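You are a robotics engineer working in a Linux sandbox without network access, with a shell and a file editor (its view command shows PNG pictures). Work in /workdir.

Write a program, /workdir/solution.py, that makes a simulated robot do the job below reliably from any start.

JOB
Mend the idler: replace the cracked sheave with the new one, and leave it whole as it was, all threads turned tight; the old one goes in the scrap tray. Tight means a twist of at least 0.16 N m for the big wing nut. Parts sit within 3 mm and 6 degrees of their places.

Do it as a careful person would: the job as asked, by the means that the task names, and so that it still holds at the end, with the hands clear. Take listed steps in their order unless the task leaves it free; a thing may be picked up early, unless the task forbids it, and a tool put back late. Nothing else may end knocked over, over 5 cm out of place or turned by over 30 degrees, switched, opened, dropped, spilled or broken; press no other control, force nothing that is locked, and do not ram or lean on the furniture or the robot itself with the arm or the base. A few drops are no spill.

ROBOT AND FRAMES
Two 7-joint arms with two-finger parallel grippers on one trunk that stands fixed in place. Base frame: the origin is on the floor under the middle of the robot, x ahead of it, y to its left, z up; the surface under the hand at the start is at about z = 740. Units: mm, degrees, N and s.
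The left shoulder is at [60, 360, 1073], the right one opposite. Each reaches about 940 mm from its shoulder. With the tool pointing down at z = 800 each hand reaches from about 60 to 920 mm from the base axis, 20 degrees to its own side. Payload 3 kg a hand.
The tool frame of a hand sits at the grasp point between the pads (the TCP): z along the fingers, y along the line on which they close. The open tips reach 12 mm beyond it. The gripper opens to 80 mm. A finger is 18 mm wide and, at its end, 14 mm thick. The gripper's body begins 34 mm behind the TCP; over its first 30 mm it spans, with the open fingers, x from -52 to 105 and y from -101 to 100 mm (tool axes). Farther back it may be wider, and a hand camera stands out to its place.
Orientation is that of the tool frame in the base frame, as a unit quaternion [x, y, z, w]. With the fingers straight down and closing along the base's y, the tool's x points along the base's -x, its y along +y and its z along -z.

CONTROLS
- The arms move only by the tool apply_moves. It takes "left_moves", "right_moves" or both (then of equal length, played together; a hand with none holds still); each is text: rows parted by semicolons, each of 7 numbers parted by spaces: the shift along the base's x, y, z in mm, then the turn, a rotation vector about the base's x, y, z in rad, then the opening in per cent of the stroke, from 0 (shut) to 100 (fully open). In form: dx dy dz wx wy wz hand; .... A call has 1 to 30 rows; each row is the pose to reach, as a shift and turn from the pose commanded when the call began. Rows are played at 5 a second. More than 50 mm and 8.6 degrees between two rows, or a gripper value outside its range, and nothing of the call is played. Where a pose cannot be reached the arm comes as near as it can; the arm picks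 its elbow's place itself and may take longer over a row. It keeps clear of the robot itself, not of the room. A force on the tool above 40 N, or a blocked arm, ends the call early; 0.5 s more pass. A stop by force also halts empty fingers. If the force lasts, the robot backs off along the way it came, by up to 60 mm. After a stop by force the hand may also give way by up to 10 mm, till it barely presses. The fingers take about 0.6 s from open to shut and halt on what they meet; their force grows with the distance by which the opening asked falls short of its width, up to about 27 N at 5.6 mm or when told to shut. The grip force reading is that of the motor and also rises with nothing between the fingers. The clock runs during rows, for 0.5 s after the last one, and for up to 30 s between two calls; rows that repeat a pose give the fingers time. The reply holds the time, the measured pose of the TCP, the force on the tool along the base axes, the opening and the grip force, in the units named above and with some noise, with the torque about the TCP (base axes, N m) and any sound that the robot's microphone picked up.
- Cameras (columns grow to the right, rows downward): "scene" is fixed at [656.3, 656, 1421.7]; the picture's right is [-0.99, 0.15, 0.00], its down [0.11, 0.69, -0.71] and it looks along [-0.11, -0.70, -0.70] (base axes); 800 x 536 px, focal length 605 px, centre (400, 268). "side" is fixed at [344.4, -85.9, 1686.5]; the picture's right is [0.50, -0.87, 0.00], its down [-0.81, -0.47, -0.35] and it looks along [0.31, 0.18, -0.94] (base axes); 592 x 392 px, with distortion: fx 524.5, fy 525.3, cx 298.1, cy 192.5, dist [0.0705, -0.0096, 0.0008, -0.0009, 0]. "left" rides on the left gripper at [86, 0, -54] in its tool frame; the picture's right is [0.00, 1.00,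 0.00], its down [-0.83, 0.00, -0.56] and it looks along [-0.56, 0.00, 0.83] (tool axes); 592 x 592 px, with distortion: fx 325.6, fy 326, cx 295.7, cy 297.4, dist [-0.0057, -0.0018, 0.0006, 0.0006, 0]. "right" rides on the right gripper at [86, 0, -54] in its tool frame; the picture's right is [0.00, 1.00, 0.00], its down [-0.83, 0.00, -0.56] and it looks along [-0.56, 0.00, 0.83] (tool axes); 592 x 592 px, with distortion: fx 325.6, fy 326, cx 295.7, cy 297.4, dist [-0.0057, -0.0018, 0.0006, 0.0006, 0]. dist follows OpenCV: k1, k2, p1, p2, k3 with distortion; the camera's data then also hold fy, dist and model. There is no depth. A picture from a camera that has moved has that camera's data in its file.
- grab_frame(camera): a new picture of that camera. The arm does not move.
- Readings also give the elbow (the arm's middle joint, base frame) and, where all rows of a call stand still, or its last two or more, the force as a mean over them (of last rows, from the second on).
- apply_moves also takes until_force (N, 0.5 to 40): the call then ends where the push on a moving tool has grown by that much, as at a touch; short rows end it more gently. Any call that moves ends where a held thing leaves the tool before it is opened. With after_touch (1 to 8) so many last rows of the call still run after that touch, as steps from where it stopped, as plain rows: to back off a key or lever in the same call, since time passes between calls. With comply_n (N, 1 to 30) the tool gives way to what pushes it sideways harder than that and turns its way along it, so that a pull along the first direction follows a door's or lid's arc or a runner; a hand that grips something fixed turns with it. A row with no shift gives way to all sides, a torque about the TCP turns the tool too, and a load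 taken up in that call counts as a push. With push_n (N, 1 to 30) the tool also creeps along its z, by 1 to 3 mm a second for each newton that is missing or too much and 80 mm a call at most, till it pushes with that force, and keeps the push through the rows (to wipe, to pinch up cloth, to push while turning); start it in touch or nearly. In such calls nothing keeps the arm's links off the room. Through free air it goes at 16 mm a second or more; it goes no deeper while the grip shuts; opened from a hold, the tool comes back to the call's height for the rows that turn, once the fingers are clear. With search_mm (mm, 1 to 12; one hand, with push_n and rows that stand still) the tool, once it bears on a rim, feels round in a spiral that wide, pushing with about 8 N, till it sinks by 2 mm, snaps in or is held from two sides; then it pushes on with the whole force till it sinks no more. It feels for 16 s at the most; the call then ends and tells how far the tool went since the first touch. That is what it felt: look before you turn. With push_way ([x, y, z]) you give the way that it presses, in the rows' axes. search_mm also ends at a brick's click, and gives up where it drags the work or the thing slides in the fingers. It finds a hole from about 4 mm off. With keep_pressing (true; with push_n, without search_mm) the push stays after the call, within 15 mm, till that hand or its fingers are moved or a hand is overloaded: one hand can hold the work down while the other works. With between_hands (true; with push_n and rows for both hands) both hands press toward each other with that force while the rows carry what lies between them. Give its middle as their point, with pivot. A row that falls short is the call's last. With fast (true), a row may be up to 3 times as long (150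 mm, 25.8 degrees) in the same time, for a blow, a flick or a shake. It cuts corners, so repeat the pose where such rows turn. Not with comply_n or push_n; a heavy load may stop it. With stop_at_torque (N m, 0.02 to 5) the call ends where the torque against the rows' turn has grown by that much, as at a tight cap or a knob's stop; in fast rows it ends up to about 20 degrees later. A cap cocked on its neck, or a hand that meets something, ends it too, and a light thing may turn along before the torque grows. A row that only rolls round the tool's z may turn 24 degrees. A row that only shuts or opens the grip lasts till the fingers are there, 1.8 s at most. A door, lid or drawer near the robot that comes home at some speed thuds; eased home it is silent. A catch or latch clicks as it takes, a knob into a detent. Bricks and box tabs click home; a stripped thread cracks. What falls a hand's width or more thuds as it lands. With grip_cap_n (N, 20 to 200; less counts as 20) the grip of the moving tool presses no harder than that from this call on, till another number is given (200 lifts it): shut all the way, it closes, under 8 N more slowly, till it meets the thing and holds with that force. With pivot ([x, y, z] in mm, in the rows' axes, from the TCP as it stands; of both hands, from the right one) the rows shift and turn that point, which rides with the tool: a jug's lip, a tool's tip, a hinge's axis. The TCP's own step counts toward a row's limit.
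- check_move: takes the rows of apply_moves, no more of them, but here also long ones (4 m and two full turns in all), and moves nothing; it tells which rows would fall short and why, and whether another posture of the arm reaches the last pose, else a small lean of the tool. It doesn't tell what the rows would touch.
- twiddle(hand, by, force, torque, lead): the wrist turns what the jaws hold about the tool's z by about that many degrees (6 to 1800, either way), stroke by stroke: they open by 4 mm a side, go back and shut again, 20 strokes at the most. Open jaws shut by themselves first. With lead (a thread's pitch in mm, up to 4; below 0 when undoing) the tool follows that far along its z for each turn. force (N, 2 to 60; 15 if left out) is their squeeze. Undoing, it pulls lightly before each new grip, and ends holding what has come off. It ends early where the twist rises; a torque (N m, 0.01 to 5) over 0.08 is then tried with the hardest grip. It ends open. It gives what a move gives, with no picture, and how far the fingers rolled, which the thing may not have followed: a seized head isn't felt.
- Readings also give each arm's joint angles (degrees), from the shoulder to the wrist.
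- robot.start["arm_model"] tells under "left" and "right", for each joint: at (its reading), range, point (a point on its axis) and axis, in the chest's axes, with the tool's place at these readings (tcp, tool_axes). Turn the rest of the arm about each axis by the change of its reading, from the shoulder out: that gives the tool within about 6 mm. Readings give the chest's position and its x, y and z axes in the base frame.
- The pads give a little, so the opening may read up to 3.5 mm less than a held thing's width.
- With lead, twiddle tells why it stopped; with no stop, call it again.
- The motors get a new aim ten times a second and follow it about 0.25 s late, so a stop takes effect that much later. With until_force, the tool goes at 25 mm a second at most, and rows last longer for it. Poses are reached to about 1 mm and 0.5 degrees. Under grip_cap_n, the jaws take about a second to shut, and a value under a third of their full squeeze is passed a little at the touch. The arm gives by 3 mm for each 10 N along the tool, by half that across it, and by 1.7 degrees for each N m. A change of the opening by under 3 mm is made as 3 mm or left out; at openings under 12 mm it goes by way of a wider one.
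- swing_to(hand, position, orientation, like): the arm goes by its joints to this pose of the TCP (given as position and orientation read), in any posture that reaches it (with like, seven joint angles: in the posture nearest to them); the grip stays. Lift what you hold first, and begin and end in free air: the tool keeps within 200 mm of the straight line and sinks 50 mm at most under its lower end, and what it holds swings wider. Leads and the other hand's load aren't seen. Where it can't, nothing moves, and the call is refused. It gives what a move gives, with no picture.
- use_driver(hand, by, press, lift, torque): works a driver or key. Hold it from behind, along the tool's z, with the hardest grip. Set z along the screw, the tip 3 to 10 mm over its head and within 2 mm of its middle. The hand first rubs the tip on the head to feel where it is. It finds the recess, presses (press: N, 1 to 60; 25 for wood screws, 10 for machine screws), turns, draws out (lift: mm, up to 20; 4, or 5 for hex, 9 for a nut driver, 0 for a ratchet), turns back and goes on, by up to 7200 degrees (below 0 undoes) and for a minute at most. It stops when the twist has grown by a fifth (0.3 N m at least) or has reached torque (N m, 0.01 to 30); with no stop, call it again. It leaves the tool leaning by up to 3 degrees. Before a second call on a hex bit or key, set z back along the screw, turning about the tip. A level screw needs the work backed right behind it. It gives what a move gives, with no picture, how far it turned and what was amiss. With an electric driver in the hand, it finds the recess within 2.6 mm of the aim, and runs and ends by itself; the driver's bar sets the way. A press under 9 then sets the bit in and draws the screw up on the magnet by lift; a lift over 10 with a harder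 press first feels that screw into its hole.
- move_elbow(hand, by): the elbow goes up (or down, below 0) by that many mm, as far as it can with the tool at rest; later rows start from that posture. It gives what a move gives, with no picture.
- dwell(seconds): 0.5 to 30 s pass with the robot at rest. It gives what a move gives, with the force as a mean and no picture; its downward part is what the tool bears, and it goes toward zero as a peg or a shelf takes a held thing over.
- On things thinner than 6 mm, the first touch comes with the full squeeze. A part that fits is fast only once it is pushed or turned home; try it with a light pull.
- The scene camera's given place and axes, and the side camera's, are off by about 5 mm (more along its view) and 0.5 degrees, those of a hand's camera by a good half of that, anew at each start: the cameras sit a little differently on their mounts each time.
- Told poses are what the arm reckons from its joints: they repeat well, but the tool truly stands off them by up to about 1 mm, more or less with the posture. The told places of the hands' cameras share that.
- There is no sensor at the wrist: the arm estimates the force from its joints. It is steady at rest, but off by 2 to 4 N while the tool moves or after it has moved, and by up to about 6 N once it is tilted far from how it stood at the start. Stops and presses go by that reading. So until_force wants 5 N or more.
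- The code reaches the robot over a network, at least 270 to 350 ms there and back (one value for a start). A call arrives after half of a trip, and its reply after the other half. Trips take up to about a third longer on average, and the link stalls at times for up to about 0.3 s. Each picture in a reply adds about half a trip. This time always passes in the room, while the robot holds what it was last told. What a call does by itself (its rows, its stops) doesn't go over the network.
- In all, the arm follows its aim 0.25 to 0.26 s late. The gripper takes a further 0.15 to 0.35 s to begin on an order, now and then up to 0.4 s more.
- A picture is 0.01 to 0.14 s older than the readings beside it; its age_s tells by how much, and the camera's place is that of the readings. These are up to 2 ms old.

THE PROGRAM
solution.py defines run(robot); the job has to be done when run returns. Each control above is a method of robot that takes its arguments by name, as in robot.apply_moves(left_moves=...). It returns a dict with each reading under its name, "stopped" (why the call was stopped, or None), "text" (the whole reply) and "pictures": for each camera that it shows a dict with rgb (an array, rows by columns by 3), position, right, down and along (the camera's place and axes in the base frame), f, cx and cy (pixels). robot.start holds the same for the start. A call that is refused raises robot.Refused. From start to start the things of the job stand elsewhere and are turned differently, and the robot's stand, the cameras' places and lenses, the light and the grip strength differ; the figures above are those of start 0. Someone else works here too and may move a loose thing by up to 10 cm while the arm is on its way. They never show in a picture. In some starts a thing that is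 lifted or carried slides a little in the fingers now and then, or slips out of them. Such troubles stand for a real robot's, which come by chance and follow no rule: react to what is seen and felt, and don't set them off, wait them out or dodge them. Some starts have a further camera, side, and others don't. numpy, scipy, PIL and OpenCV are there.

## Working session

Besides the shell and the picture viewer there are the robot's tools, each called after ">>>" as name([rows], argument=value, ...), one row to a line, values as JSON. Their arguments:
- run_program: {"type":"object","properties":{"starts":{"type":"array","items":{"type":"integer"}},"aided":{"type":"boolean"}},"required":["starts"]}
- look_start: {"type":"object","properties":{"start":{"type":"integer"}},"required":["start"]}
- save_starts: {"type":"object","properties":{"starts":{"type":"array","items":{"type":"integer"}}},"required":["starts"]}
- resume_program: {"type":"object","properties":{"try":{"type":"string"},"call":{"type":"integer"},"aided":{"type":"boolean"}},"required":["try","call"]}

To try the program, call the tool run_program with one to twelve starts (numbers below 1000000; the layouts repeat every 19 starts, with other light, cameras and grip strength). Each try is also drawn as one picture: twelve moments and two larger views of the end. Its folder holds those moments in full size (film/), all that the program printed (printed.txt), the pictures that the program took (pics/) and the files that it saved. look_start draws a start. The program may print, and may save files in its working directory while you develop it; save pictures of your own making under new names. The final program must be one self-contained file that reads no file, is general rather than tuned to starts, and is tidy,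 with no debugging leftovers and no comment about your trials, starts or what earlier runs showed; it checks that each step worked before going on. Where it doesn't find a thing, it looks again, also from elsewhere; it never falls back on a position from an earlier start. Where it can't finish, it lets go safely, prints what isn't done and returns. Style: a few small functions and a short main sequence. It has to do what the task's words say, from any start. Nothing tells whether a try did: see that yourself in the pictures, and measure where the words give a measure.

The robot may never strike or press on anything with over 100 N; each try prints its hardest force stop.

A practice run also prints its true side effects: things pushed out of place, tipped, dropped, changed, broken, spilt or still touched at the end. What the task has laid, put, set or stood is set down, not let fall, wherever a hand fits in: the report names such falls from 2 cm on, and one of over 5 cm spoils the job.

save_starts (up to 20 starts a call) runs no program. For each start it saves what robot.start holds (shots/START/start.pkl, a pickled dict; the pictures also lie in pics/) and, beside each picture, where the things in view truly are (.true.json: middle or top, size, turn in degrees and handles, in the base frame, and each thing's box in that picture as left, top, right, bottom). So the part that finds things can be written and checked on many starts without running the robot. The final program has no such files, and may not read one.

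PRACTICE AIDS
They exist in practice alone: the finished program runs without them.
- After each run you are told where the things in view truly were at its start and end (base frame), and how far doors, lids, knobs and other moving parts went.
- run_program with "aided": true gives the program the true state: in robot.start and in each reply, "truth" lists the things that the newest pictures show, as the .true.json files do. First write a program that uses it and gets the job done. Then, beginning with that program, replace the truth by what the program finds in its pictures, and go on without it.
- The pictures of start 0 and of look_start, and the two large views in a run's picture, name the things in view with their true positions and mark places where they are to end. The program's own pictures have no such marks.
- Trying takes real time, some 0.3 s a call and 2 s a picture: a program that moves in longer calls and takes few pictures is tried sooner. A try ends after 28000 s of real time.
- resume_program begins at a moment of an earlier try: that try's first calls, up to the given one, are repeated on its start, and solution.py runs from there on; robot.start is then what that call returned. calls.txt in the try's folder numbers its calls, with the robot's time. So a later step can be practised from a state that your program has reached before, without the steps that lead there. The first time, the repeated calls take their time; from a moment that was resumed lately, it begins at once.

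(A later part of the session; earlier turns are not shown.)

```bash
cd /workdir; python3 -c "
import pickle,json,glob
for s in range(19):
    d=pickle.load(open(f'shots/{s}/start.pkl','rb'))
    T={}
    for f in glob.glob(f'shots/{s}/pics/*.true.json'):
        j=json.load(open(f))
        j=j if isinstance(j,list) else j.get('things',j)
        for t in j: T[t['name']]=t
    print(s,list(d['pictures']),d['left_position'],d['right_position'])
    for n,t in sorted(T.items()): print('    ',n,{k:v for k,v in t.items() if k not in('name','box')})
"
```

```text
0 ['scene', 'right', 'left', 'side'] [571.1, 254.6, 1086.8] [543.6, -273.4, 1002.3]
     big wing nut {'centre': [616.0, 8.0, 811.0], 'size': [45.0, 18.0, 22.0], 'yaw': -30.0, 'tilt': 0, 'foot_top_z': [800.0, 822.0]}
     cracked sheave {'centre': [616.0, 8.0, 773.0], 'size': [54.0, 53.0, 18.0], 'yaw': -30.0, 'tilt': 0, 'foot_top_z': [764.0, 782.0]}
     idler foot {'centre': [635.0, -3.0, 778.0], 'size': [150.0, 80.0, 76.0], 'yaw': -30.0, 'tilt': 0, 'foot_top_z': [740.0, 816.0]}
     idler leaflet {'centre': [865.0, 36.0, 885.0], 'size': [420.0, 136.0, 290.0], 'yaw': -88.0, 'tilt': 0, 'foot_top_z': [740.0, 1030.0]}
     idler spacer {'centre': [616.0, 8.0, 787.0], 'size': [22.0, 22.0, 10.0], 'yaw': -30.0, 'tilt': 0, 'foot_top_z': [782.0, 792.0]}
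     scrap tray {'centre': [650.0, 255.0, 755.0], 'size': [130.0, 110.0, 30.0], 'yaw': -90.0, 'tilt': 0, 'foot_top_z': [740.0, 770.0]}
     sheave {'centre': [719.0, -180.0, 759.0], 'size': [54.0, 53.0, 18.0], 'yaw': 37.0, 'tilt': 0, 'foot_top_z': [750.0, 768.0]}
     sheave board {'centre': [708.0, -218.0, 748.0], 'size': [100.0, 100.0, 16.0], 'yaw': -69.0, 'tilt': 0, 'foot_top_z': [740.0, 756.0]}
     yellow cable guard {'centre': [637.0, -5.0, 796.0], 'size': [82.0, 30.0, 8.0], 'yaw': -30.0, 'tilt': 1, 'foot_top_z': [791.0, 800.0]}
1 ['scene', 'right', 'left', 'side'] [507.0, 245.8, 1013.7] [606.9, -130.6, 1036.7]
     big wing nut {'centre': [715.0, 69.0, 811.0], 'size': [45.0, 18.0, 22.0], 'yaw': -25.0, 'tilt': 0, 'foot_top_z': [800.0, 822.0]}
     cracked sheave {'centre': [715.0, 69.0, 773.0], 'size': [54.0, 53.0, 18.0], 'yaw': -25.0, 'tilt': 0, 'foot_top_z': [764.0, 782.0]}
     idler foot {'centre': [735.0, 60.0, 778.0], 'size': [150.0, 80.0, 76.0], 'yaw': -25.0, 'tilt': 0, 'foot_top_z': [740.0, 816.0]}
     idler leaflet {'centre': [926.0, 211.0, 885.0], 'size': [420.0, 136.0, 290.0], 'yaw': -89.0, 'tilt': 0, 'foot_top_z': [740.0, 1030.0]}
     idler spacer {'centre': [715.0, 69.0, 787.0], 'size': [22.0, 22.0, 10.0], 'yaw': -25.0, 'tilt': 0, 'foot_top_z': [782.0, 792.0]}
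     scrap tray {'centre': [700.0, 305.0, 755.0], 'size': [130.0, 110.0, 30.0], 'yaw': -90.0, 'tilt': 0, 'foot_top_z': [740.0, 770.0]}
     sheave {'centre': [741.0, -119.0, 759.0], 'size': [54.0, 53.0, 18.0], 'yaw': -25.0, 'tilt': 0, 'foot_top_z': [750.0, 768.0]}
     sheave board {'centre': [777.0, -108.0, 748.0], 'size': [100.0, 100.0, 16.0], 'yaw': -93.0, 'tilt': 0, 'foot_top_z': [740.0, 756.0]}
     yellow cable guard {'centre': [738.0, 58.0, 796.0], 'size': [82.0, 30.0, 8.0], 'yaw': -25.0, 'tilt': 1, 'foot_top_z': [791.0, 800.0]}
2 ['scene', 'right', 'left', 'side'] [434.7, 281.0, 1098.7] [663.8, -138.3, 1082.2]
     big wing nut {'centre': [719.0, 150.0, 811.0], 'size': [45.0, 18.0, 22.0], 'yaw': -47.0, 'tilt': 0, 'foot_top_z': [800.0, 822.0]}
     cracked sheave {'centre': [719.0, 150.0, 773.0], 'size': [54.0, 53.0, 18.0], 'yaw': -47.0, 'tilt': 0, 'foot_top_z': [764.0, 782.0]}
     idler foot {'centre': [734.0, 134.0, 778.0], 'size': [150.0, 80.0, 76.0], 'yaw': -47.0, 'tilt': 0, 'foot_top_z': [740.0, 816.0]}
     idler leaflet {'centre': [915.0, 119.0, 885.0], 'size': [420.0, 136.0, 290.0], 'yaw': -90.0, 'tilt': 0, 'foot_top_z': [740.0, 1030.0]}
     idler spacer {'centre': [719.0, 150.0, 787.0], 'size': [22.0, 22.0, 10.0], 'yaw': -47.0, 'tilt': 0, 'foot_top_z': [782.0, 792.0]}
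     scrap tray {'centre': [700.0, 355.0, 755.0], 'size': [130.0, 110.0, 30.0], 'yaw': -90.0, 'tilt': 0, 'foot_top_z': [740.0, 770.0]}
     sheave {'centre': [721.0, -18.0, 757.0], 'size': [54.0, 53.0, 18.0], 'yaw': 124.0, 'tilt': 18, 'foot_top_z': [737.0, 777.0]}
     sheave board {'centre': [766.0, -75.0, 748.0], 'size': [100.0, 100.0, 16.0], 'yaw': -89.0, 'tilt': 0, 'foot_top_z': [740.0, 756.0]}
     yellow cable guard {'centre': [736.0, 132.0, 796.0], 'size': [82.0, 30.0, 8.0], 'yaw': -47.0, 'tilt': 1, 'foot_top_z': [791.0, 800.0]}
3 ['scene', 'right', 'left', 'side'] [590.8, 288.9, 1055.9] [492.5, -176.0, 1018.5]
     big wing nut {'centre': [714.0, -5.0, 811.0], 'size': [45.0, 18.0, 22.0], 'yaw': -79.0, 'tilt': 0, 'foot_top_z': [800.0, 822.0]}
     cracked sheave {'centre': [714.0, -5.0, 773.0], 'size': [54.0, 53.0, 18.0], 'yaw': -79.0, 'tilt': 0, 'foot_top_z': [764.0, 782.0]}
     idler foot {'centre': [718.0, -26.0, 778.0], 'size': [150.0, 80.0, 76.0], 'yaw': -79.0, 'tilt': 0, 'foot_top_z': [740.0, 816.0]}
     idler spacer {'centre': [714.0, -5.0, 787.0], 'size': [22.0, 22.0, 10.0], 'yaw': -79.0, 'tilt': 0, 'foot_top_z': [782.0, 792.0]}
     scrap tray {'centre': [700.0, 205.0, 755.0], 'size': [130.0, 110.0, 30.0], 'yaw': -90.0, 'tilt': 0, 'foot_top_z': [740.0, 770.0]}
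     sheave {'centre': [662.0, -172.0, 757.0], 'size': [54.0, 53.0, 18.0], 'yaw': 131.0, 'tilt': 20, 'foot_top_z': [738.0, 777.0]}
     sheave board {'centre': [700.0, -215.0, 748.0], 'size': [100.0, 100.0, 16.0], 'yaw': -62.0, 'tilt': 0, 'foot_top_z': [740.0, 756.0]}
     yellow cable guard {'centre': [718.0, -29.0, 796.0], 'size': [82.0, 30.0, 8.0], 'yaw': -79.0, 'tilt': 1, 'foot_top_z': [791.0, 800.0]}
4 ['scene', 'right', 'left', 'side'] [600.1, 184.8, 1058.0] [464.9, -339.7, 1039.5]
     big wing nut {'centre': [666.0, -105.0, 811.0], 'size': [45.0, 18.0, 22.0], 'yaw': -100.0, 'tilt': 0, 'foot_top_z': [800.0, 822.0]}
     cracked sheave {'centre': [666.0, -105.0, 773.0], 'size': [54.0, 53.0, 18.0], 'yaw': -100.0, 'tilt': 0, 'foot_top_z': [764.0, 782.0]}
     idler foot {'centre': [662.0, -127.0, 778.0], 'size': [150.0, 80.0, 76.0], 'yaw': -100.0, 'tilt': 0, 'foot_top_z': [740.0, 816.0]}
     idler spacer {'centre': [666.0, -105.0, 787.0], 'size': [22.0, 22.0, 10.0], 'yaw': -100.0, 'tilt': 0, 'foot_top_z': [782.0, 792.0]}
     scrap tray {'centre': [700.0, 155.0, 755.0], 'size': [130.0, 110.0, 30.0], 'yaw': -90.0, 'tilt': 0, 'foot_top_z': [740.0, 770.0]}
     sheave {'centre': [734.0, -337.0, 758.0], 'size': [54.0, 53.0, 18.0], 'yaw': 137.0, 'tilt': 20, 'foot_top_z': [737.0, 778.0]}
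     sheave board {'centre': [679.0, -298.0, 748.0], 'size': [100.0, 100.0, 16.0], 'yaw': -70.0, 'tilt': 0, 'foot_top_z': [740.0, 756.0]}
     yellow cable guard {'centre': [662.0, -130.0, 796.0], 'size': [82.0, 30.0, 8.0], 'yaw': -100.0, 'tilt': 1, 'foot_top_z': [791.0, 800.0]}
5 ['scene', 'right', 'left', 'side'] [571.2, 263.2, 1039.7] [565.0, -279.0, 1032.8]
     big wing nut {'centre': [723.0, 5.0, 811.0], 'size': [45.0, 18.0, 22.0], 'yaw': -116.0, 'tilt': 0, 'foot_top_z': [800.0, 822.0]}
     cracked sheave {'centre': [723.0, 5.0, 773.0], 'size': [54.0, 53.0, 18.0], 'yaw': -116.0, 'tilt': 0, 'foot_top_z': [764.0, 782.0]}
     idler foot {'centre': [714.0, -15.0, 778.0], 'size': [150.0, 80.0, 76.0], 'yaw': -116.0, 'tilt': 0, 'foot_top_z': [740.0, 816.0]}
     idler leaflet {'centre': [874.0, 29.0, 885.0], 'size': [420.0, 136.0, 290.0], 'yaw': -91.0, 'tilt': 0, 'foot_top_z': [740.0, 1030.0]}
     idler spacer {'centre': [723.0, 5.0, 787.0], 'size': [22.0, 22.0, 10.0], 'yaw': -116.0, 'tilt': 0, 'foot_top_z': [782.0, 792.0]}
     scrap tray {'centre': [650.0, 255.0, 755.0], 'size': [130.0, 110.0, 30.0], 'yaw': -90.0, 'tilt': 0, 'foot_top_z': [740.0, 770.0]}
     sheave {'centre': [679.0, -205.0, 759.0], 'size': [54.0, 53.0, 18.0], 'yaw': 81.0, 'tilt': 0, 'foot_top_z': [750.0, 768.0]}
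     sheave board {'centre': [709.0, -189.0, 748.0], 'size': [100.0, 100.0, 16.0], 'yaw': -69.0, 'tilt': 0, 'foot_top_z': [740.0, 756.0]}
     yellow cable guard {'centre': [712.0, -18.0, 796.0], 'size': [82.0, 30.0, 8.0], 'yaw': -116.0, 'tilt': 1, 'foot_top_z': [791.0, 800.0]}
6 ['scene', 'right', 'left', 'side'] [472.2, 203.6, 1018.0] [656.8, -200.7, 1009.5]
     big wing nut {'centre': [692.0, 3.0, 811.0], 'size': [45.0, 18.0, 22.0], 'yaw': -119.0, 'tilt': 0, 'foot_top_z': [800.0, 822.0]}
     cracked sheave {'centre': [692.0, 3.0, 773.0], 'size': [54.0, 53.0, 18.0], 'yaw': -119.0, 'tilt': 0, 'foot_top_z': [764.0, 782.0]}
     idler foot {'centre': [681.0, -16.0, 778.0], 'size': [150.0, 80.0, 76.0], 'yaw': -119.0, 'tilt': 0, 'foot_top_z': [740.0, 816.0]}
     idler leaflet {'centre': [862.0, -9.0, 885.0], 'size': [420.0, 136.0, 290.0], 'yaw': -88.0, 'tilt': 0, 'foot_top_z': [740.0, 1030.0]}
     idler spacer {'centre': [692.0, 3.0, 787.0], 'size': [22.0, 22.0, 10.0], 'yaw': -119.0, 'tilt': 0, 'foot_top_z': [782.0, 792.0]}
     scrap tray {'centre': [650.0, 255.0, 755.0], 'size': [130.0, 110.0, 30.0], 'yaw': -90.0, 'tilt': 0, 'foot_top_z': [740.0, 770.0]}
     sheave {'centre': [615.0, -168.0, 749.0], 'size': [54.0, 53.0, 18.0], 'yaw': -35.0, 'tilt': 0, 'foot_top_z': [740.0, 758.0]}
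     sheave board {'centre': [704.0, -184.0, 748.0], 'size': [100.0, 100.0, 16.0], 'yaw': -71.0, 'tilt': 0, 'foot_top_z': [740.0, 756.0]}
     yellow cable guard {'centre': [680.0, -18.0, 796.0], 'size': [82.0, 30.0, 8.0], 'yaw': -119.0, 'tilt': 1, 'foot_top_z': [791.0, 800.0]}
7 ['scene', 'right', 'left', 'side'] [548.0, 269.0, 1012.0] [486.8, -261.5, 1087.7]
     big wing nut {'centre': [586.0, -13.0, 811.0], 'size': [45.0, 18.0, 22.0], 'yaw': -102.0, 'tilt': 0, 'foot_top_z': [800.0, 822.0]}
     cracked sheave {'centre': [586.0, -13.0, 773.0], 'size': [54.0, 53.0, 18.0], 'yaw': -102.0, 'tilt': 0, 'foot_top_z': [764.0, 782.0]}
     duster {'centre': [724.0, 579.0, 760.0], 'corners': [[791.0, 712.0, 746.0], [614.0, 554.0, 759.0], [695.0, 494.0, 749.0], [819.0, 698.0, 758.0]], 'top_z': 810.0, 'own_corners': [[654.0, 493.0, 741.0], [752.0, 536.0, 741.0], [819.0, 698.0, 758.0], [701.0, 512.0, 798.0]], 'lies_open': 0.27}
     idler foot {'centre': [582.0, -34.0, 778.0], 'size': [150.0, 80.0, 76.0], 'yaw': -102.0, 'tilt': 0, 'foot_top_z': [740.0, 816.0]}
     idler leaflet {'centre': [871.0, 14.0, 885.0], 'size': [420.0, 136.0, 290.0], 'yaw': -90.0, 'tilt': 0, 'foot_top_z': [740.0, 1030.0]}
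     idler spacer {'centre': [586.0, -13.0, 787.0], 'size': [22.0, 22.0, 10.0], 'yaw': -102.0, 'tilt': 0, 'foot_top_z': [782.0, 792.0]}
     scrap tray {'centre': [598.0, 231.0, 755.0], 'size': [130.0, 110.0, 30.0], 'yaw': -92.0, 'tilt': 0, 'foot_top_z': [740.0, 770.0]}
     sheave {'centre': [670.0, -166.0, 759.0], 'size': [54.0, 53.0, 18.0], 'yaw': 23.0, 'tilt': 0, 'foot_top_z': [750.0, 768.0]}
     sheave board {'centre': [702.0, -190.0, 748.0], 'size': [100.0, 100.0, 16.0], 'yaw': -80.0, 'tilt': 0, 'foot_top_z': [740.0, 756.0]}
     yellow cable guard {'centre': [581.0, -37.0, 796.0], 'size': [82.0, 30.0, 8.0], 'yaw': -102.0, 'tilt': 1, 'foot_top_z': [791.0, 800.0]}
8 ['scene', 'right', 'left', 'side'] [569.6, 292.4, 1009.0] [515.6, -217.4, 1030.5]
     big wing nut {'centre': [670.0, 57.0, 811.0], 'size': [45.0, 18.0, 22.0], 'yaw': -102.0, 'tilt': 0, 'foot_top_z': [800.0, 822.0]}
     cracked sheave {'centre': [670.0, 57.0, 773.0], 'size': [54.0, 53.0, 18.0], 'yaw': -102.0, 'tilt': 0, 'foot_top_z': [764.0, 782.0]}
     idler foot {'centre': [666.0, 36.0, 778.0], 'size': [150.0, 80.0, 76.0], 'yaw': -102.0, 'tilt': 0, 'foot_top_z': [740.0, 816.0]}
     idler spacer {'centre': [670.0, 57.0, 787.0], 'size': [22.0, 22.0, 10.0], 'yaw': -102.0, 'tilt': 0, 'foot_top_z': [782.0, 792.0]}
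     scrap tray {'centre': [700.0, 305.0, 755.0], 'size': [130.0, 110.0, 30.0], 'yaw': -90.0, 'tilt': 0, 'foot_top_z': [740.0, 770.0]}
     sheave {'centre': [713.0, -141.0, 759.0], 'size': [54.0, 53.0, 18.0], 'yaw': -16.0, 'tilt': 0, 'foot_top_z': [750.0, 768.0]}
     sheave board {'centre': [669.0, -127.0, 748.0], 'size': [100.0, 100.0, 16.0], 'yaw': -79.0, 'tilt': 0, 'foot_top_z': [740.0, 756.0]}
     yellow cable guard {'centre': [665.0, 33.0, 796.0], 'size': [82.0, 30.0, 8.0], 'yaw': -102.0, 'tilt': 1, 'foot_top_z': [791.0, 800.0]}
9 ['scene', 'right', 'left', 'side'] [511.5, 259.4, 1092.7] [606.1, -144.9, 1002.2]
     big wing nut {'centre': [624.0, 102.0, 811.0], 'size': [45.0, 18.0, 22.0], 'yaw': -50.0, 'tilt': 0, 'foot_top_z': [800.0, 822.0]}
     cracked sheave {'centre': [624.0, 102.0, 773.0], 'size': [54.0, 53.0, 18.0], 'yaw': -50.0, 'tilt': 0, 'foot_top_z': [764.0, 782.0]}
     idler foot {'centre': [638.0, 85.0, 778.0], 'size': [150.0, 80.0, 76.0], 'yaw': -50.0, 'tilt': 0, 'foot_top_z': [740.0, 816.0]}
     idler spacer {'centre': [624.0, 102.0, 787.0], 'size': [22.0, 22.0, 10.0], 'yaw': -50.0, 'tilt': 0, 'foot_top_z': [782.0, 792.0]}
     scrap tray {'centre': [700.0, 355.0, 755.0], 'size': [130.0, 110.0, 30.0], 'yaw': -90.0, 'tilt': 0, 'foot_top_z': [740.0, 770.0]}
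     sheave {'centre': [713.0, -101.0, 757.0], 'size': [54.0, 53.0, 18.0], 'yaw': 64.0, 'tilt': 20, 'foot_top_z': [737.0, 778.0]}
     sheave board {'centre': [769.0, -113.0, 748.0], 'size': [100.0, 100.0, 16.0], 'yaw': -92.0, 'tilt': 0, 'foot_top_z': [740.0, 756.0]}
     yellow cable guard {'centre': [640.0, 83.0, 796.0], 'size': [82.0, 30.0, 8.0], 'yaw': -50.0, 'tilt': 1, 'foot_top_z': [791.0, 800.0]}
10 ['scene', 'right', 'left', 'side'] [539.2, 273.3, 1016.8] [647.9, -188.4, 1046.3]
     big wing nut {'centre': [762.0, 93.0, 811.0], 'size': [45.0, 18.0, 22.0], 'yaw': -127.0, 'tilt': 0, 'foot_top_z': [800.0, 822.0]}
     cracked sheave {'centre': [762.0, 93.0, 773.0], 'size': [54.0, 53.0, 18.0], 'yaw': -127.0, 'tilt': 0, 'foot_top_z': [764.0, 782.0]}
     idler foot {'centre': [749.0, 75.0, 778.0], 'size': [150.0, 80.0, 76.0], 'yaw': -127.0, 'tilt': 0, 'foot_top_z': [740.0, 816.0]}
     idler leaflet {'centre': [916.0, 71.0, 885.0], 'size': [420.0, 136.0, 290.0], 'yaw': -89.0, 'tilt': 0, 'foot_top_z': [740.0, 1030.0]}
     idler spacer {'centre': [762.0, 93.0, 787.0], 'size': [22.0, 22.0, 10.0], 'yaw': -127.0, 'tilt': 0, 'foot_top_z': [782.0, 792.0]}
     scrap tray {'centre': [700.0, 305.0, 755.0], 'size': [130.0, 110.0, 30.0], 'yaw': -90.0, 'tilt': 0, 'foot_top_z': [740.0, 770.0]}
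     sheave {'centre': [691.0, -136.0, 759.0], 'size': [54.0, 53.0, 18.0], 'yaw': -124.0, 'tilt': 0, 'foot_top_z': [750.0, 768.0]}
     sheave board {'centre': [680.0, -178.0, 748.0], 'size': [100.0, 100.0, 16.0], 'yaw': -53.0, 'tilt': 0, 'foot_top_z': [740.0, 756.0]}
     yellow cable guard {'centre': [747.0, 73.0, 796.0], 'size': [82.0, 30.0, 8.0], 'yaw': -127.0, 'tilt': 1, 'foot_top_z': [791.0, 800.0]}
11 ['scene', 'right', 'left', 'side'] [602.2, 285.7, 997.0] [507.1, -262.1, 1058.4]
     big wing nut {'centre': [605.0, -23.0, 811.0], 'size': [45.0, 18.0, 22.0], 'yaw': -128.0, 'tilt': 0, 'foot_top_z': [800.0, 822.0]}
     cracked sheave {'centre': [605.0, -23.0, 773.0], 'size': [54.0, 53.0, 18.0], 'yaw': -128.0, 'tilt': 0, 'foot_top_z': [764.0, 782.0]}
     duster {'centre': [774.0, 579.0, 760.0], 'corners': [[841.0, 712.0, 746.0], [664.0, 554.0, 759.0], [745.0, 494.0, 749.0], [869.0, 698.0, 758.0]], 'top_z': 810.0, 'own_corners': [[704.0, 493.0, 741.0], [802.0, 536.0, 741.0], [869.0, 698.0, 758.0], [751.0, 512.0, 798.0]], 'lies_open': 0.27}
     idler foot {'centre': [591.0, -40.0, 778.0], 'size': [150.0, 80.0, 76.0], 'yaw': -128.0, 'tilt': 0, 'foot_top_z': [740.0, 816.0]}
     scrap tray {'centre': [700.0, 205.0, 755.0], 'size': [130.0, 110.0, 30.0], 'yaw': -90.0, 'tilt': 0, 'foot_top_z': [740.0, 770.0]}
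     sheave {'centre': [663.0, -181.0, 749.0], 'size': [54.0, 53.0, 18.0], 'yaw': 63.0, 'tilt': 0, 'foot_top_z': [740.0, 758.0]}
     sheave board {'centre': [705.0, -260.0, 748.0], 'size': [100.0, 100.0, 16.0], 'yaw': -88.0, 'tilt': 0, 'foot_top_z': [740.0, 756.0]}
     yellow cable guard {'centre': [589.0, -43.0, 796.0], 'size': [82.0, 30.0, 8.0], 'yaw': -128.0, 'tilt': 1, 'foot_top_z': [791.0, 800.0]}
12 ['scene', 'right', 'left', 'side'] [504.3, 246.5, 1027.9] [637.2, -194.0, 1012.7]
     big wing nut {'centre': [757.0, 108.0, 811.0], 'size': [45.0, 18.0, 22.0], 'yaw': -139.0, 'tilt': 0, 'foot_top_z': [800.0, 822.0]}
     cracked sheave {'centre': [757.0, 108.0, 773.0], 'size': [54.0, 53.0, 18.0], 'yaw': -139.0, 'tilt': 0, 'foot_top_z': [764.0, 782.0]}
     idler foot {'centre': [740.0, 93.0, 778.0], 'size': [150.0, 80.0, 76.0], 'yaw': -139.0, 'tilt': 0, 'foot_top_z': [740.0, 816.0]}
     idler leaflet {'centre': [915.0, 169.0, 885.0], 'size': [420.0, 136.0, 290.0], 'yaw': -88.0, 'tilt': 0, 'foot_top_z': [740.0, 1030.0]}
     idler spacer {'centre': [757.0, 108.0, 787.0], 'size': [22.0, 22.0, 10.0], 'yaw': -139.0, 'tilt': 0, 'foot_top_z': [782.0, 792.0]}
     scrap tray {'centre': [642.0, 388.0, 755.0], 'size': [130.0, 110.0, 30.0], 'yaw': -93.0, 'tilt': 0, 'foot_top_z': [740.0, 770.0]}
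     sheave {'centre': [746.0, -114.0, 759.0], 'size': [54.0, 53.0, 18.0], 'yaw': -13.0, 'tilt': 0, 'foot_top_z': [750.0, 768.0]}
     sheave board {'centre': [690.0, -96.0, 748.0], 'size': [100.0, 100.0, 16.0], 'yaw': -66.0, 'tilt': 0, 'foot_top_z': [740.0, 756.0]}
     yellow cable guard {'centre': [738.0, 91.0, 796.0], 'size': [82.0, 30.0, 8.0], 'yaw': -139.0, 'tilt': 1, 'foot_top_z': [791.0, 800.0]}
13 ['scene', 'right', 'left', 'side'] [517.6, 210.5, 1001.2] [502.7, -186.4, 1006.2]
     big wing nut {'centre': [714.0, 13.0, 811.0], 'size': [45.0, 18.0, 22.0], 'yaw': -117.0, 'tilt': 0, 'foot_top_z': [800.0, 822.0]}
     cracked sheave {'centre': [714.0, 13.0, 773.0], 'size': [54.0, 53.0, 18.0], 'yaw': -117.0, 'tilt': 0, 'foot_top_z': [764.0, 782.0]}
     idler foot {'centre': [704.0, -6.0, 778.0], 'size': [150.0, 80.0, 76.0], 'yaw': -117.0, 'tilt': 0, 'foot_top_z': [740.0, 816.0]}
     idler leaflet {'centre': [865.0, 98.0, 885.0], 'size': [420.0, 136.0, 290.0], 'yaw': -89.0, 'tilt': 0, 'foot_top_z': [740.0, 1030.0]}
     idler spacer {'centre': [714.0, 13.0, 787.0], 'size': [22.0, 22.0, 10.0], 'yaw': -117.0, 'tilt': 0, 'foot_top_z': [782.0, 792.0]}
     scrap tray {'centre': [650.0, 255.0, 755.0], 'size': [130.0, 110.0, 30.0], 'yaw': -90.0, 'tilt': 0, 'foot_top_z': [740.0, 770.0]}
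     sheave {'centre': [667.0, -231.0, 759.0], 'size': [54.0, 53.0, 18.0], 'yaw': -51.0, 'tilt': 0, 'foot_top_z': [750.0, 768.0]}
     sheave board {'centre': [709.0, -209.0, 748.0], 'size': [100.0, 100.0, 16.0], 'yaw': -128.0, 'tilt': 0, 'foot_top_z': [740.0, 756.0]}
     yellow cable guard {'centre': [702.0, -9.0, 796.0], 'size': [82.0, 30.0, 8.0], 'yaw': -117.0, 'tilt': 1, 'foot_top_z': [791.0, 800.0]}
14 ['scene', 'right', 'left', 'side'] [553.0, 189.3, 1063.3] [501.8, -253.9, 1055.4]
     big wing nut {'centre': [715.0, 37.0, 811.0], 'size': [45.0, 18.0, 22.0], 'yaw': -103.0, 'tilt': 0, 'foot_top_z': [800.0, 822.0]}
     cracked sheave {'centre': [715.0, 37.0, 773.0], 'size': [54.0, 53.0, 18.0], 'yaw': -103.0, 'tilt': 0, 'foot_top_z': [764.0, 782.0]}
     idler foot {'centre': [710.0, 15.0, 778.0], 'size': [150.0, 80.0, 76.0], 'yaw': -103.0, 'tilt': 0, 'foot_top_z': [740.0, 816.0]}
     idler leaflet {'centre': [865.0, 64.0, 885.0], 'size': [420.0, 136.0, 290.0], 'yaw': -89.0, 'tilt': 0, 'foot_top_z': [740.0, 1030.0]}
     idler spacer {'centre': [715.0, 37.0, 787.0], 'size': [22.0, 22.0, 10.0], 'yaw': -103.0, 'tilt': 0, 'foot_top_z': [782.0, 792.0]}
     scrap tray {'centre': [650.0, 255.0, 755.0], 'size': [130.0, 110.0, 30.0], 'yaw': -90.0, 'tilt': 0, 'foot_top_z': [740.0, 770.0]}
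     sheave {'centre': [689.0, -229.0, 749.0], 'size': [54.0, 53.0, 18.0], 'yaw': -65.0, 'tilt': 0, 'foot_top_z': [740.0, 758.0]}
     sheave board {'centre': [660.0, -153.0, 748.0], 'size': [100.0, 100.0, 16.0], 'yaw': -70.0, 'tilt': 0, 'foot_top_z': [740.0, 756.0]}
     yellow cable guard {'centre': [710.0, 12.0, 796.0], 'size': [82.0, 30.0, 8.0], 'yaw': -103.0, 'tilt': 1, 'foot_top_z': [791.0, 800.0]}
15 ['scene', 'right', 'left', 'side'] [443.9, 262.7, 1064.0] [561.8, -149.0, 1093.8]
     big wing nut {'centre': [675.0, 141.0, 811.0], 'size': [45.0, 18.0, 22.0], 'yaw': -128.0, 'tilt': 0, 'foot_top_z': [800.0, 822.0]}
     cracked sheave {'centre': [675.0, 141.0, 773.0], 'size': [54.0, 53.0, 18.0], 'yaw': -128.0, 'tilt': 0, 'foot_top_z': [764.0, 782.0]}
     idler foot {'centre': [662.0, 124.0, 778.0], 'size': [150.0, 80.0, 76.0], 'yaw': -128.0, 'tilt': 0, 'foot_top_z': [740.0, 816.0]}
     idler spacer {'centre': [675.0, 141.0, 787.0], 'size': [22.0, 22.0, 10.0], 'yaw': -128.0, 'tilt': 0, 'foot_top_z': [782.0, 792.0]}
     scrap tray {'centre': [650.0, 355.0, 755.0], 'size': [130.0, 110.0, 30.0], 'yaw': -90.0, 'tilt': 0, 'foot_top_z': [740.0, 770.0]}
     sheave {'centre': [630.0, -47.0, 759.0], 'size': [54.0, 53.0, 18.0], 'yaw': -119.0, 'tilt': 0, 'foot_top_z': [750.0, 768.0]}
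     sheave board {'centre': [664.0, -80.0, 748.0], 'size': [100.0, 100.0, 16.0], 'yaw': -92.0, 'tilt': 0, 'foot_top_z': [740.0, 756.0]}
     yellow cable guard {'centre': [660.0, 121.0, 796.0], 'size': [82.0, 30.0, 8.0], 'yaw': -128.0, 'tilt': 1, 'foot_top_z': [791.0, 800.0]}
16 ['scene', 'right', 'left', 'side'] [596.5, 323.1, 1082.9] [504.3, -165.0, 1045.0]
     big wing nut {'centre': [596.0, 9.0, 811.0], 'size': [45.0, 18.0, 22.0], 'yaw': -70.0, 'tilt': 0, 'foot_top_z': [800.0, 822.0]}
     cracked sheave {'centre': [596.0, 9.0, 773.0], 'size': [54.0, 53.0, 18.0], 'yaw': -70.0, 'tilt': 0, 'foot_top_z': [764.0, 782.0]}
     idler foot {'centre': [604.0, -12.0, 778.0], 'size': [150.0, 80.0, 76.0], 'yaw': -70.0, 'tilt': 0, 'foot_top_z': [740.0, 816.0]}
     idler spacer {'centre': [596.0, 9.0, 787.0], 'size': [22.0, 22.0, 10.0], 'yaw': -70.0, 'tilt': 0, 'foot_top_z': [782.0, 792.0]}
     scrap tray {'centre': [700.0, 255.0, 755.0], 'size': [130.0, 110.0, 30.0], 'yaw': -90.0, 'tilt': 0, 'foot_top_z': [740.0, 770.0]}
     sheave {'centre': [780.0, -194.0, 749.0], 'size': [54.0, 53.0, 18.0], 'yaw': 39.0, 'tilt': 0, 'foot_top_z': [740.0, 758.0]}
     sheave board {'centre': [673.0, -185.0, 748.0], 'size': [100.0, 100.0, 16.0], 'yaw': -68.0, 'tilt': 0, 'foot_top_z': [740.0, 756.0]}
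     yellow cable guard {'centre': [605.0, -14.0, 796.0], 'size': [82.0, 30.0, 8.0], 'yaw': -70.0, 'tilt': 1, 'foot_top_z': [791.0, 800.0]}
17 ['scene', 'right', 'left', 'side'] [635.5, 229.6, 1057.1] [634.3, -211.4, 1009.5]
     big wing nut {'centre': [619.0, -4.0, 811.0], 'size': [45.0, 18.0, 22.0], 'yaw': -83.0, 'tilt': 0, 'foot_top_z': [800.0, 822.0]}
     cracked sheave {'centre': [619.0, -4.0, 773.0], 'size': [54.0, 53.0, 18.0], 'yaw': -83.0, 'tilt': 0, 'foot_top_z': [764.0, 782.0]}
     idler foot {'centre': [622.0, -26.0, 778.0], 'size': [150.0, 80.0, 76.0], 'yaw': -83.0, 'tilt': 0, 'foot_top_z': [740.0, 816.0]}
     idler leaflet {'centre': [922.0, 108.0, 885.0], 'size': [420.0, 136.0, 290.0], 'yaw': -92.0, 'tilt': 0, 'foot_top_z': [740.0, 1030.0]}
     scrap tray {'centre': [700.0, 255.0, 755.0], 'size': [130.0, 110.0, 30.0], 'yaw': -90.0, 'tilt': 0, 'foot_top_z': [740.0, 770.0]}
     sheave {'centre': [760.0, -219.0, 759.0], 'size': [54.0, 53.0, 18.0], 'yaw': -16.0, 'tilt': 0, 'foot_top_z': [750.0, 768.0]}
     sheave board {'centre': [712.0, -201.0, 748.0], 'size': [100.0, 100.0, 16.0], 'yaw': -92.0, 'tilt': 0, 'foot_top_z': [740.0, 756.0]}
     yellow cable guard {'centre': [622.0, -29.0, 796.0], 'size': [82.0, 30.0, 8.0], 'yaw': -83.0, 'tilt': 1, 'foot_top_z': [791.0, 800.0]}
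18 ['scene', 'right', 'left', 'side'] [639.7, 203.8, 1040.0] [472.7, -233.7, 1024.2]
     big wing nut {'centre': [732.0, -46.0, 811.0], 'size': [45.0, 18.0, 22.0], 'yaw': -93.0, 'tilt': 0, 'foot_top_z': [800.0, 822.0]}
     cracked sheave {'centre': [732.0, -46.0, 773.0], 'size': [54.0, 53.0, 18.0], 'yaw': -93.0, 'tilt': 0, 'foot_top_z': [764.0, 782.0]}
     duster {'centre': [774.0, 529.0, 760.0], 'corners': [[841.0, 662.0, 746.0], [664.0, 504.0, 759.0], [745.0, 444.0, 749.0], [869.0, 648.0, 758.0]], 'top_z': 810.0, 'own_corners': [[704.0, 443.0, 741.0], [802.0, 486.0, 741.0], [869.0, 648.0, 758.0], [751.0, 462.0, 798.0]], 'lies_open': 0.27}
     idler foot {'centre': [731.0, -68.0, 778.0], 'size': [150.0, 80.0, 76.0], 'yaw': -93.0, 'tilt': 0, 'foot_top_z': [740.0, 816.0]}
     idler leaflet {'centre': [918.0, -53.0, 885.0], 'size': [420.0, 136.0, 290.0], 'yaw': -93.0, 'tilt': 0, 'foot_top_z': [740.0, 1030.0]}
     idler spacer {'centre': [732.0, -46.0, 787.0], 'size': [22.0, 22.0, 10.0], 'yaw': -93.0, 'tilt': 0, 'foot_top_z': [782.0, 792.0]}
     scrap tray {'centre': [700.0, 155.0, 755.0], 'size': [130.0, 110.0, 30.0], 'yaw': -90.0, 'tilt': 0, 'foot_top_z': [740.0, 770.0]}
     sheave {'centre': [690.0, -248.0, 757.0], 'size': [54.0, 53.0, 18.0], 'yaw': 131.0, 'tilt': 18, 'foot_top_z': [737.0, 777.0]}
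     sheave board {'centre': [716.0, -315.0, 748.0], 'size': [100.0, 100.0, 16.0], 'yaw': -104.0, 'tilt': 0, 'foot_top_z': [740.0, 756.0]}
     yellow cable guard {'centre': [731.0, -71.0, 796.0], 'size': [82.0, 30.0, 8.0], 'yaw': -93.0, 'tilt': 1, 'foot_top_z': [791.0, 800.0]}
```

```bash
cd /workdir; mkdir -p v; python3 -c "
import cv2,numpy as np
def sheet(cam,ss,cols,sc,name):
    ims=[]
    for s in ss:
        im=cv2.imread(f'shots/{s}/pics/000_{cam}.png'); im=cv2.resize(im,None,fx=sc,fy=sc,interpolation=cv2.INTER_AREA)
        cv2.putText(im,str(s),(5,25),0,0.9,(0,0,255),2); ims.append(im)
    H=max(i.shape[0] for i in ims);W=max(i.shape[1] for i in ims)
    ims=[np.pad(i,((0,H-i.shape[0]),(0,W-i.shape[1]),(0,0))) for i in ims]
    while len(ims)%cols: ims.append(np.zeros_like(ims[0]))
    cv2.imwrite(name,np.vstack([np.hstack(ims[i:i+cols]) for i in range(0,len(ims),cols)]))
sheet('scene',range(19),4,0.6,'v/scene.png')
sheet('side',range(19),4,0.8,'v/side.png')
sheet('right',range(19),5,0.65,'v/right.png')
"
```

```text
(no output)
```

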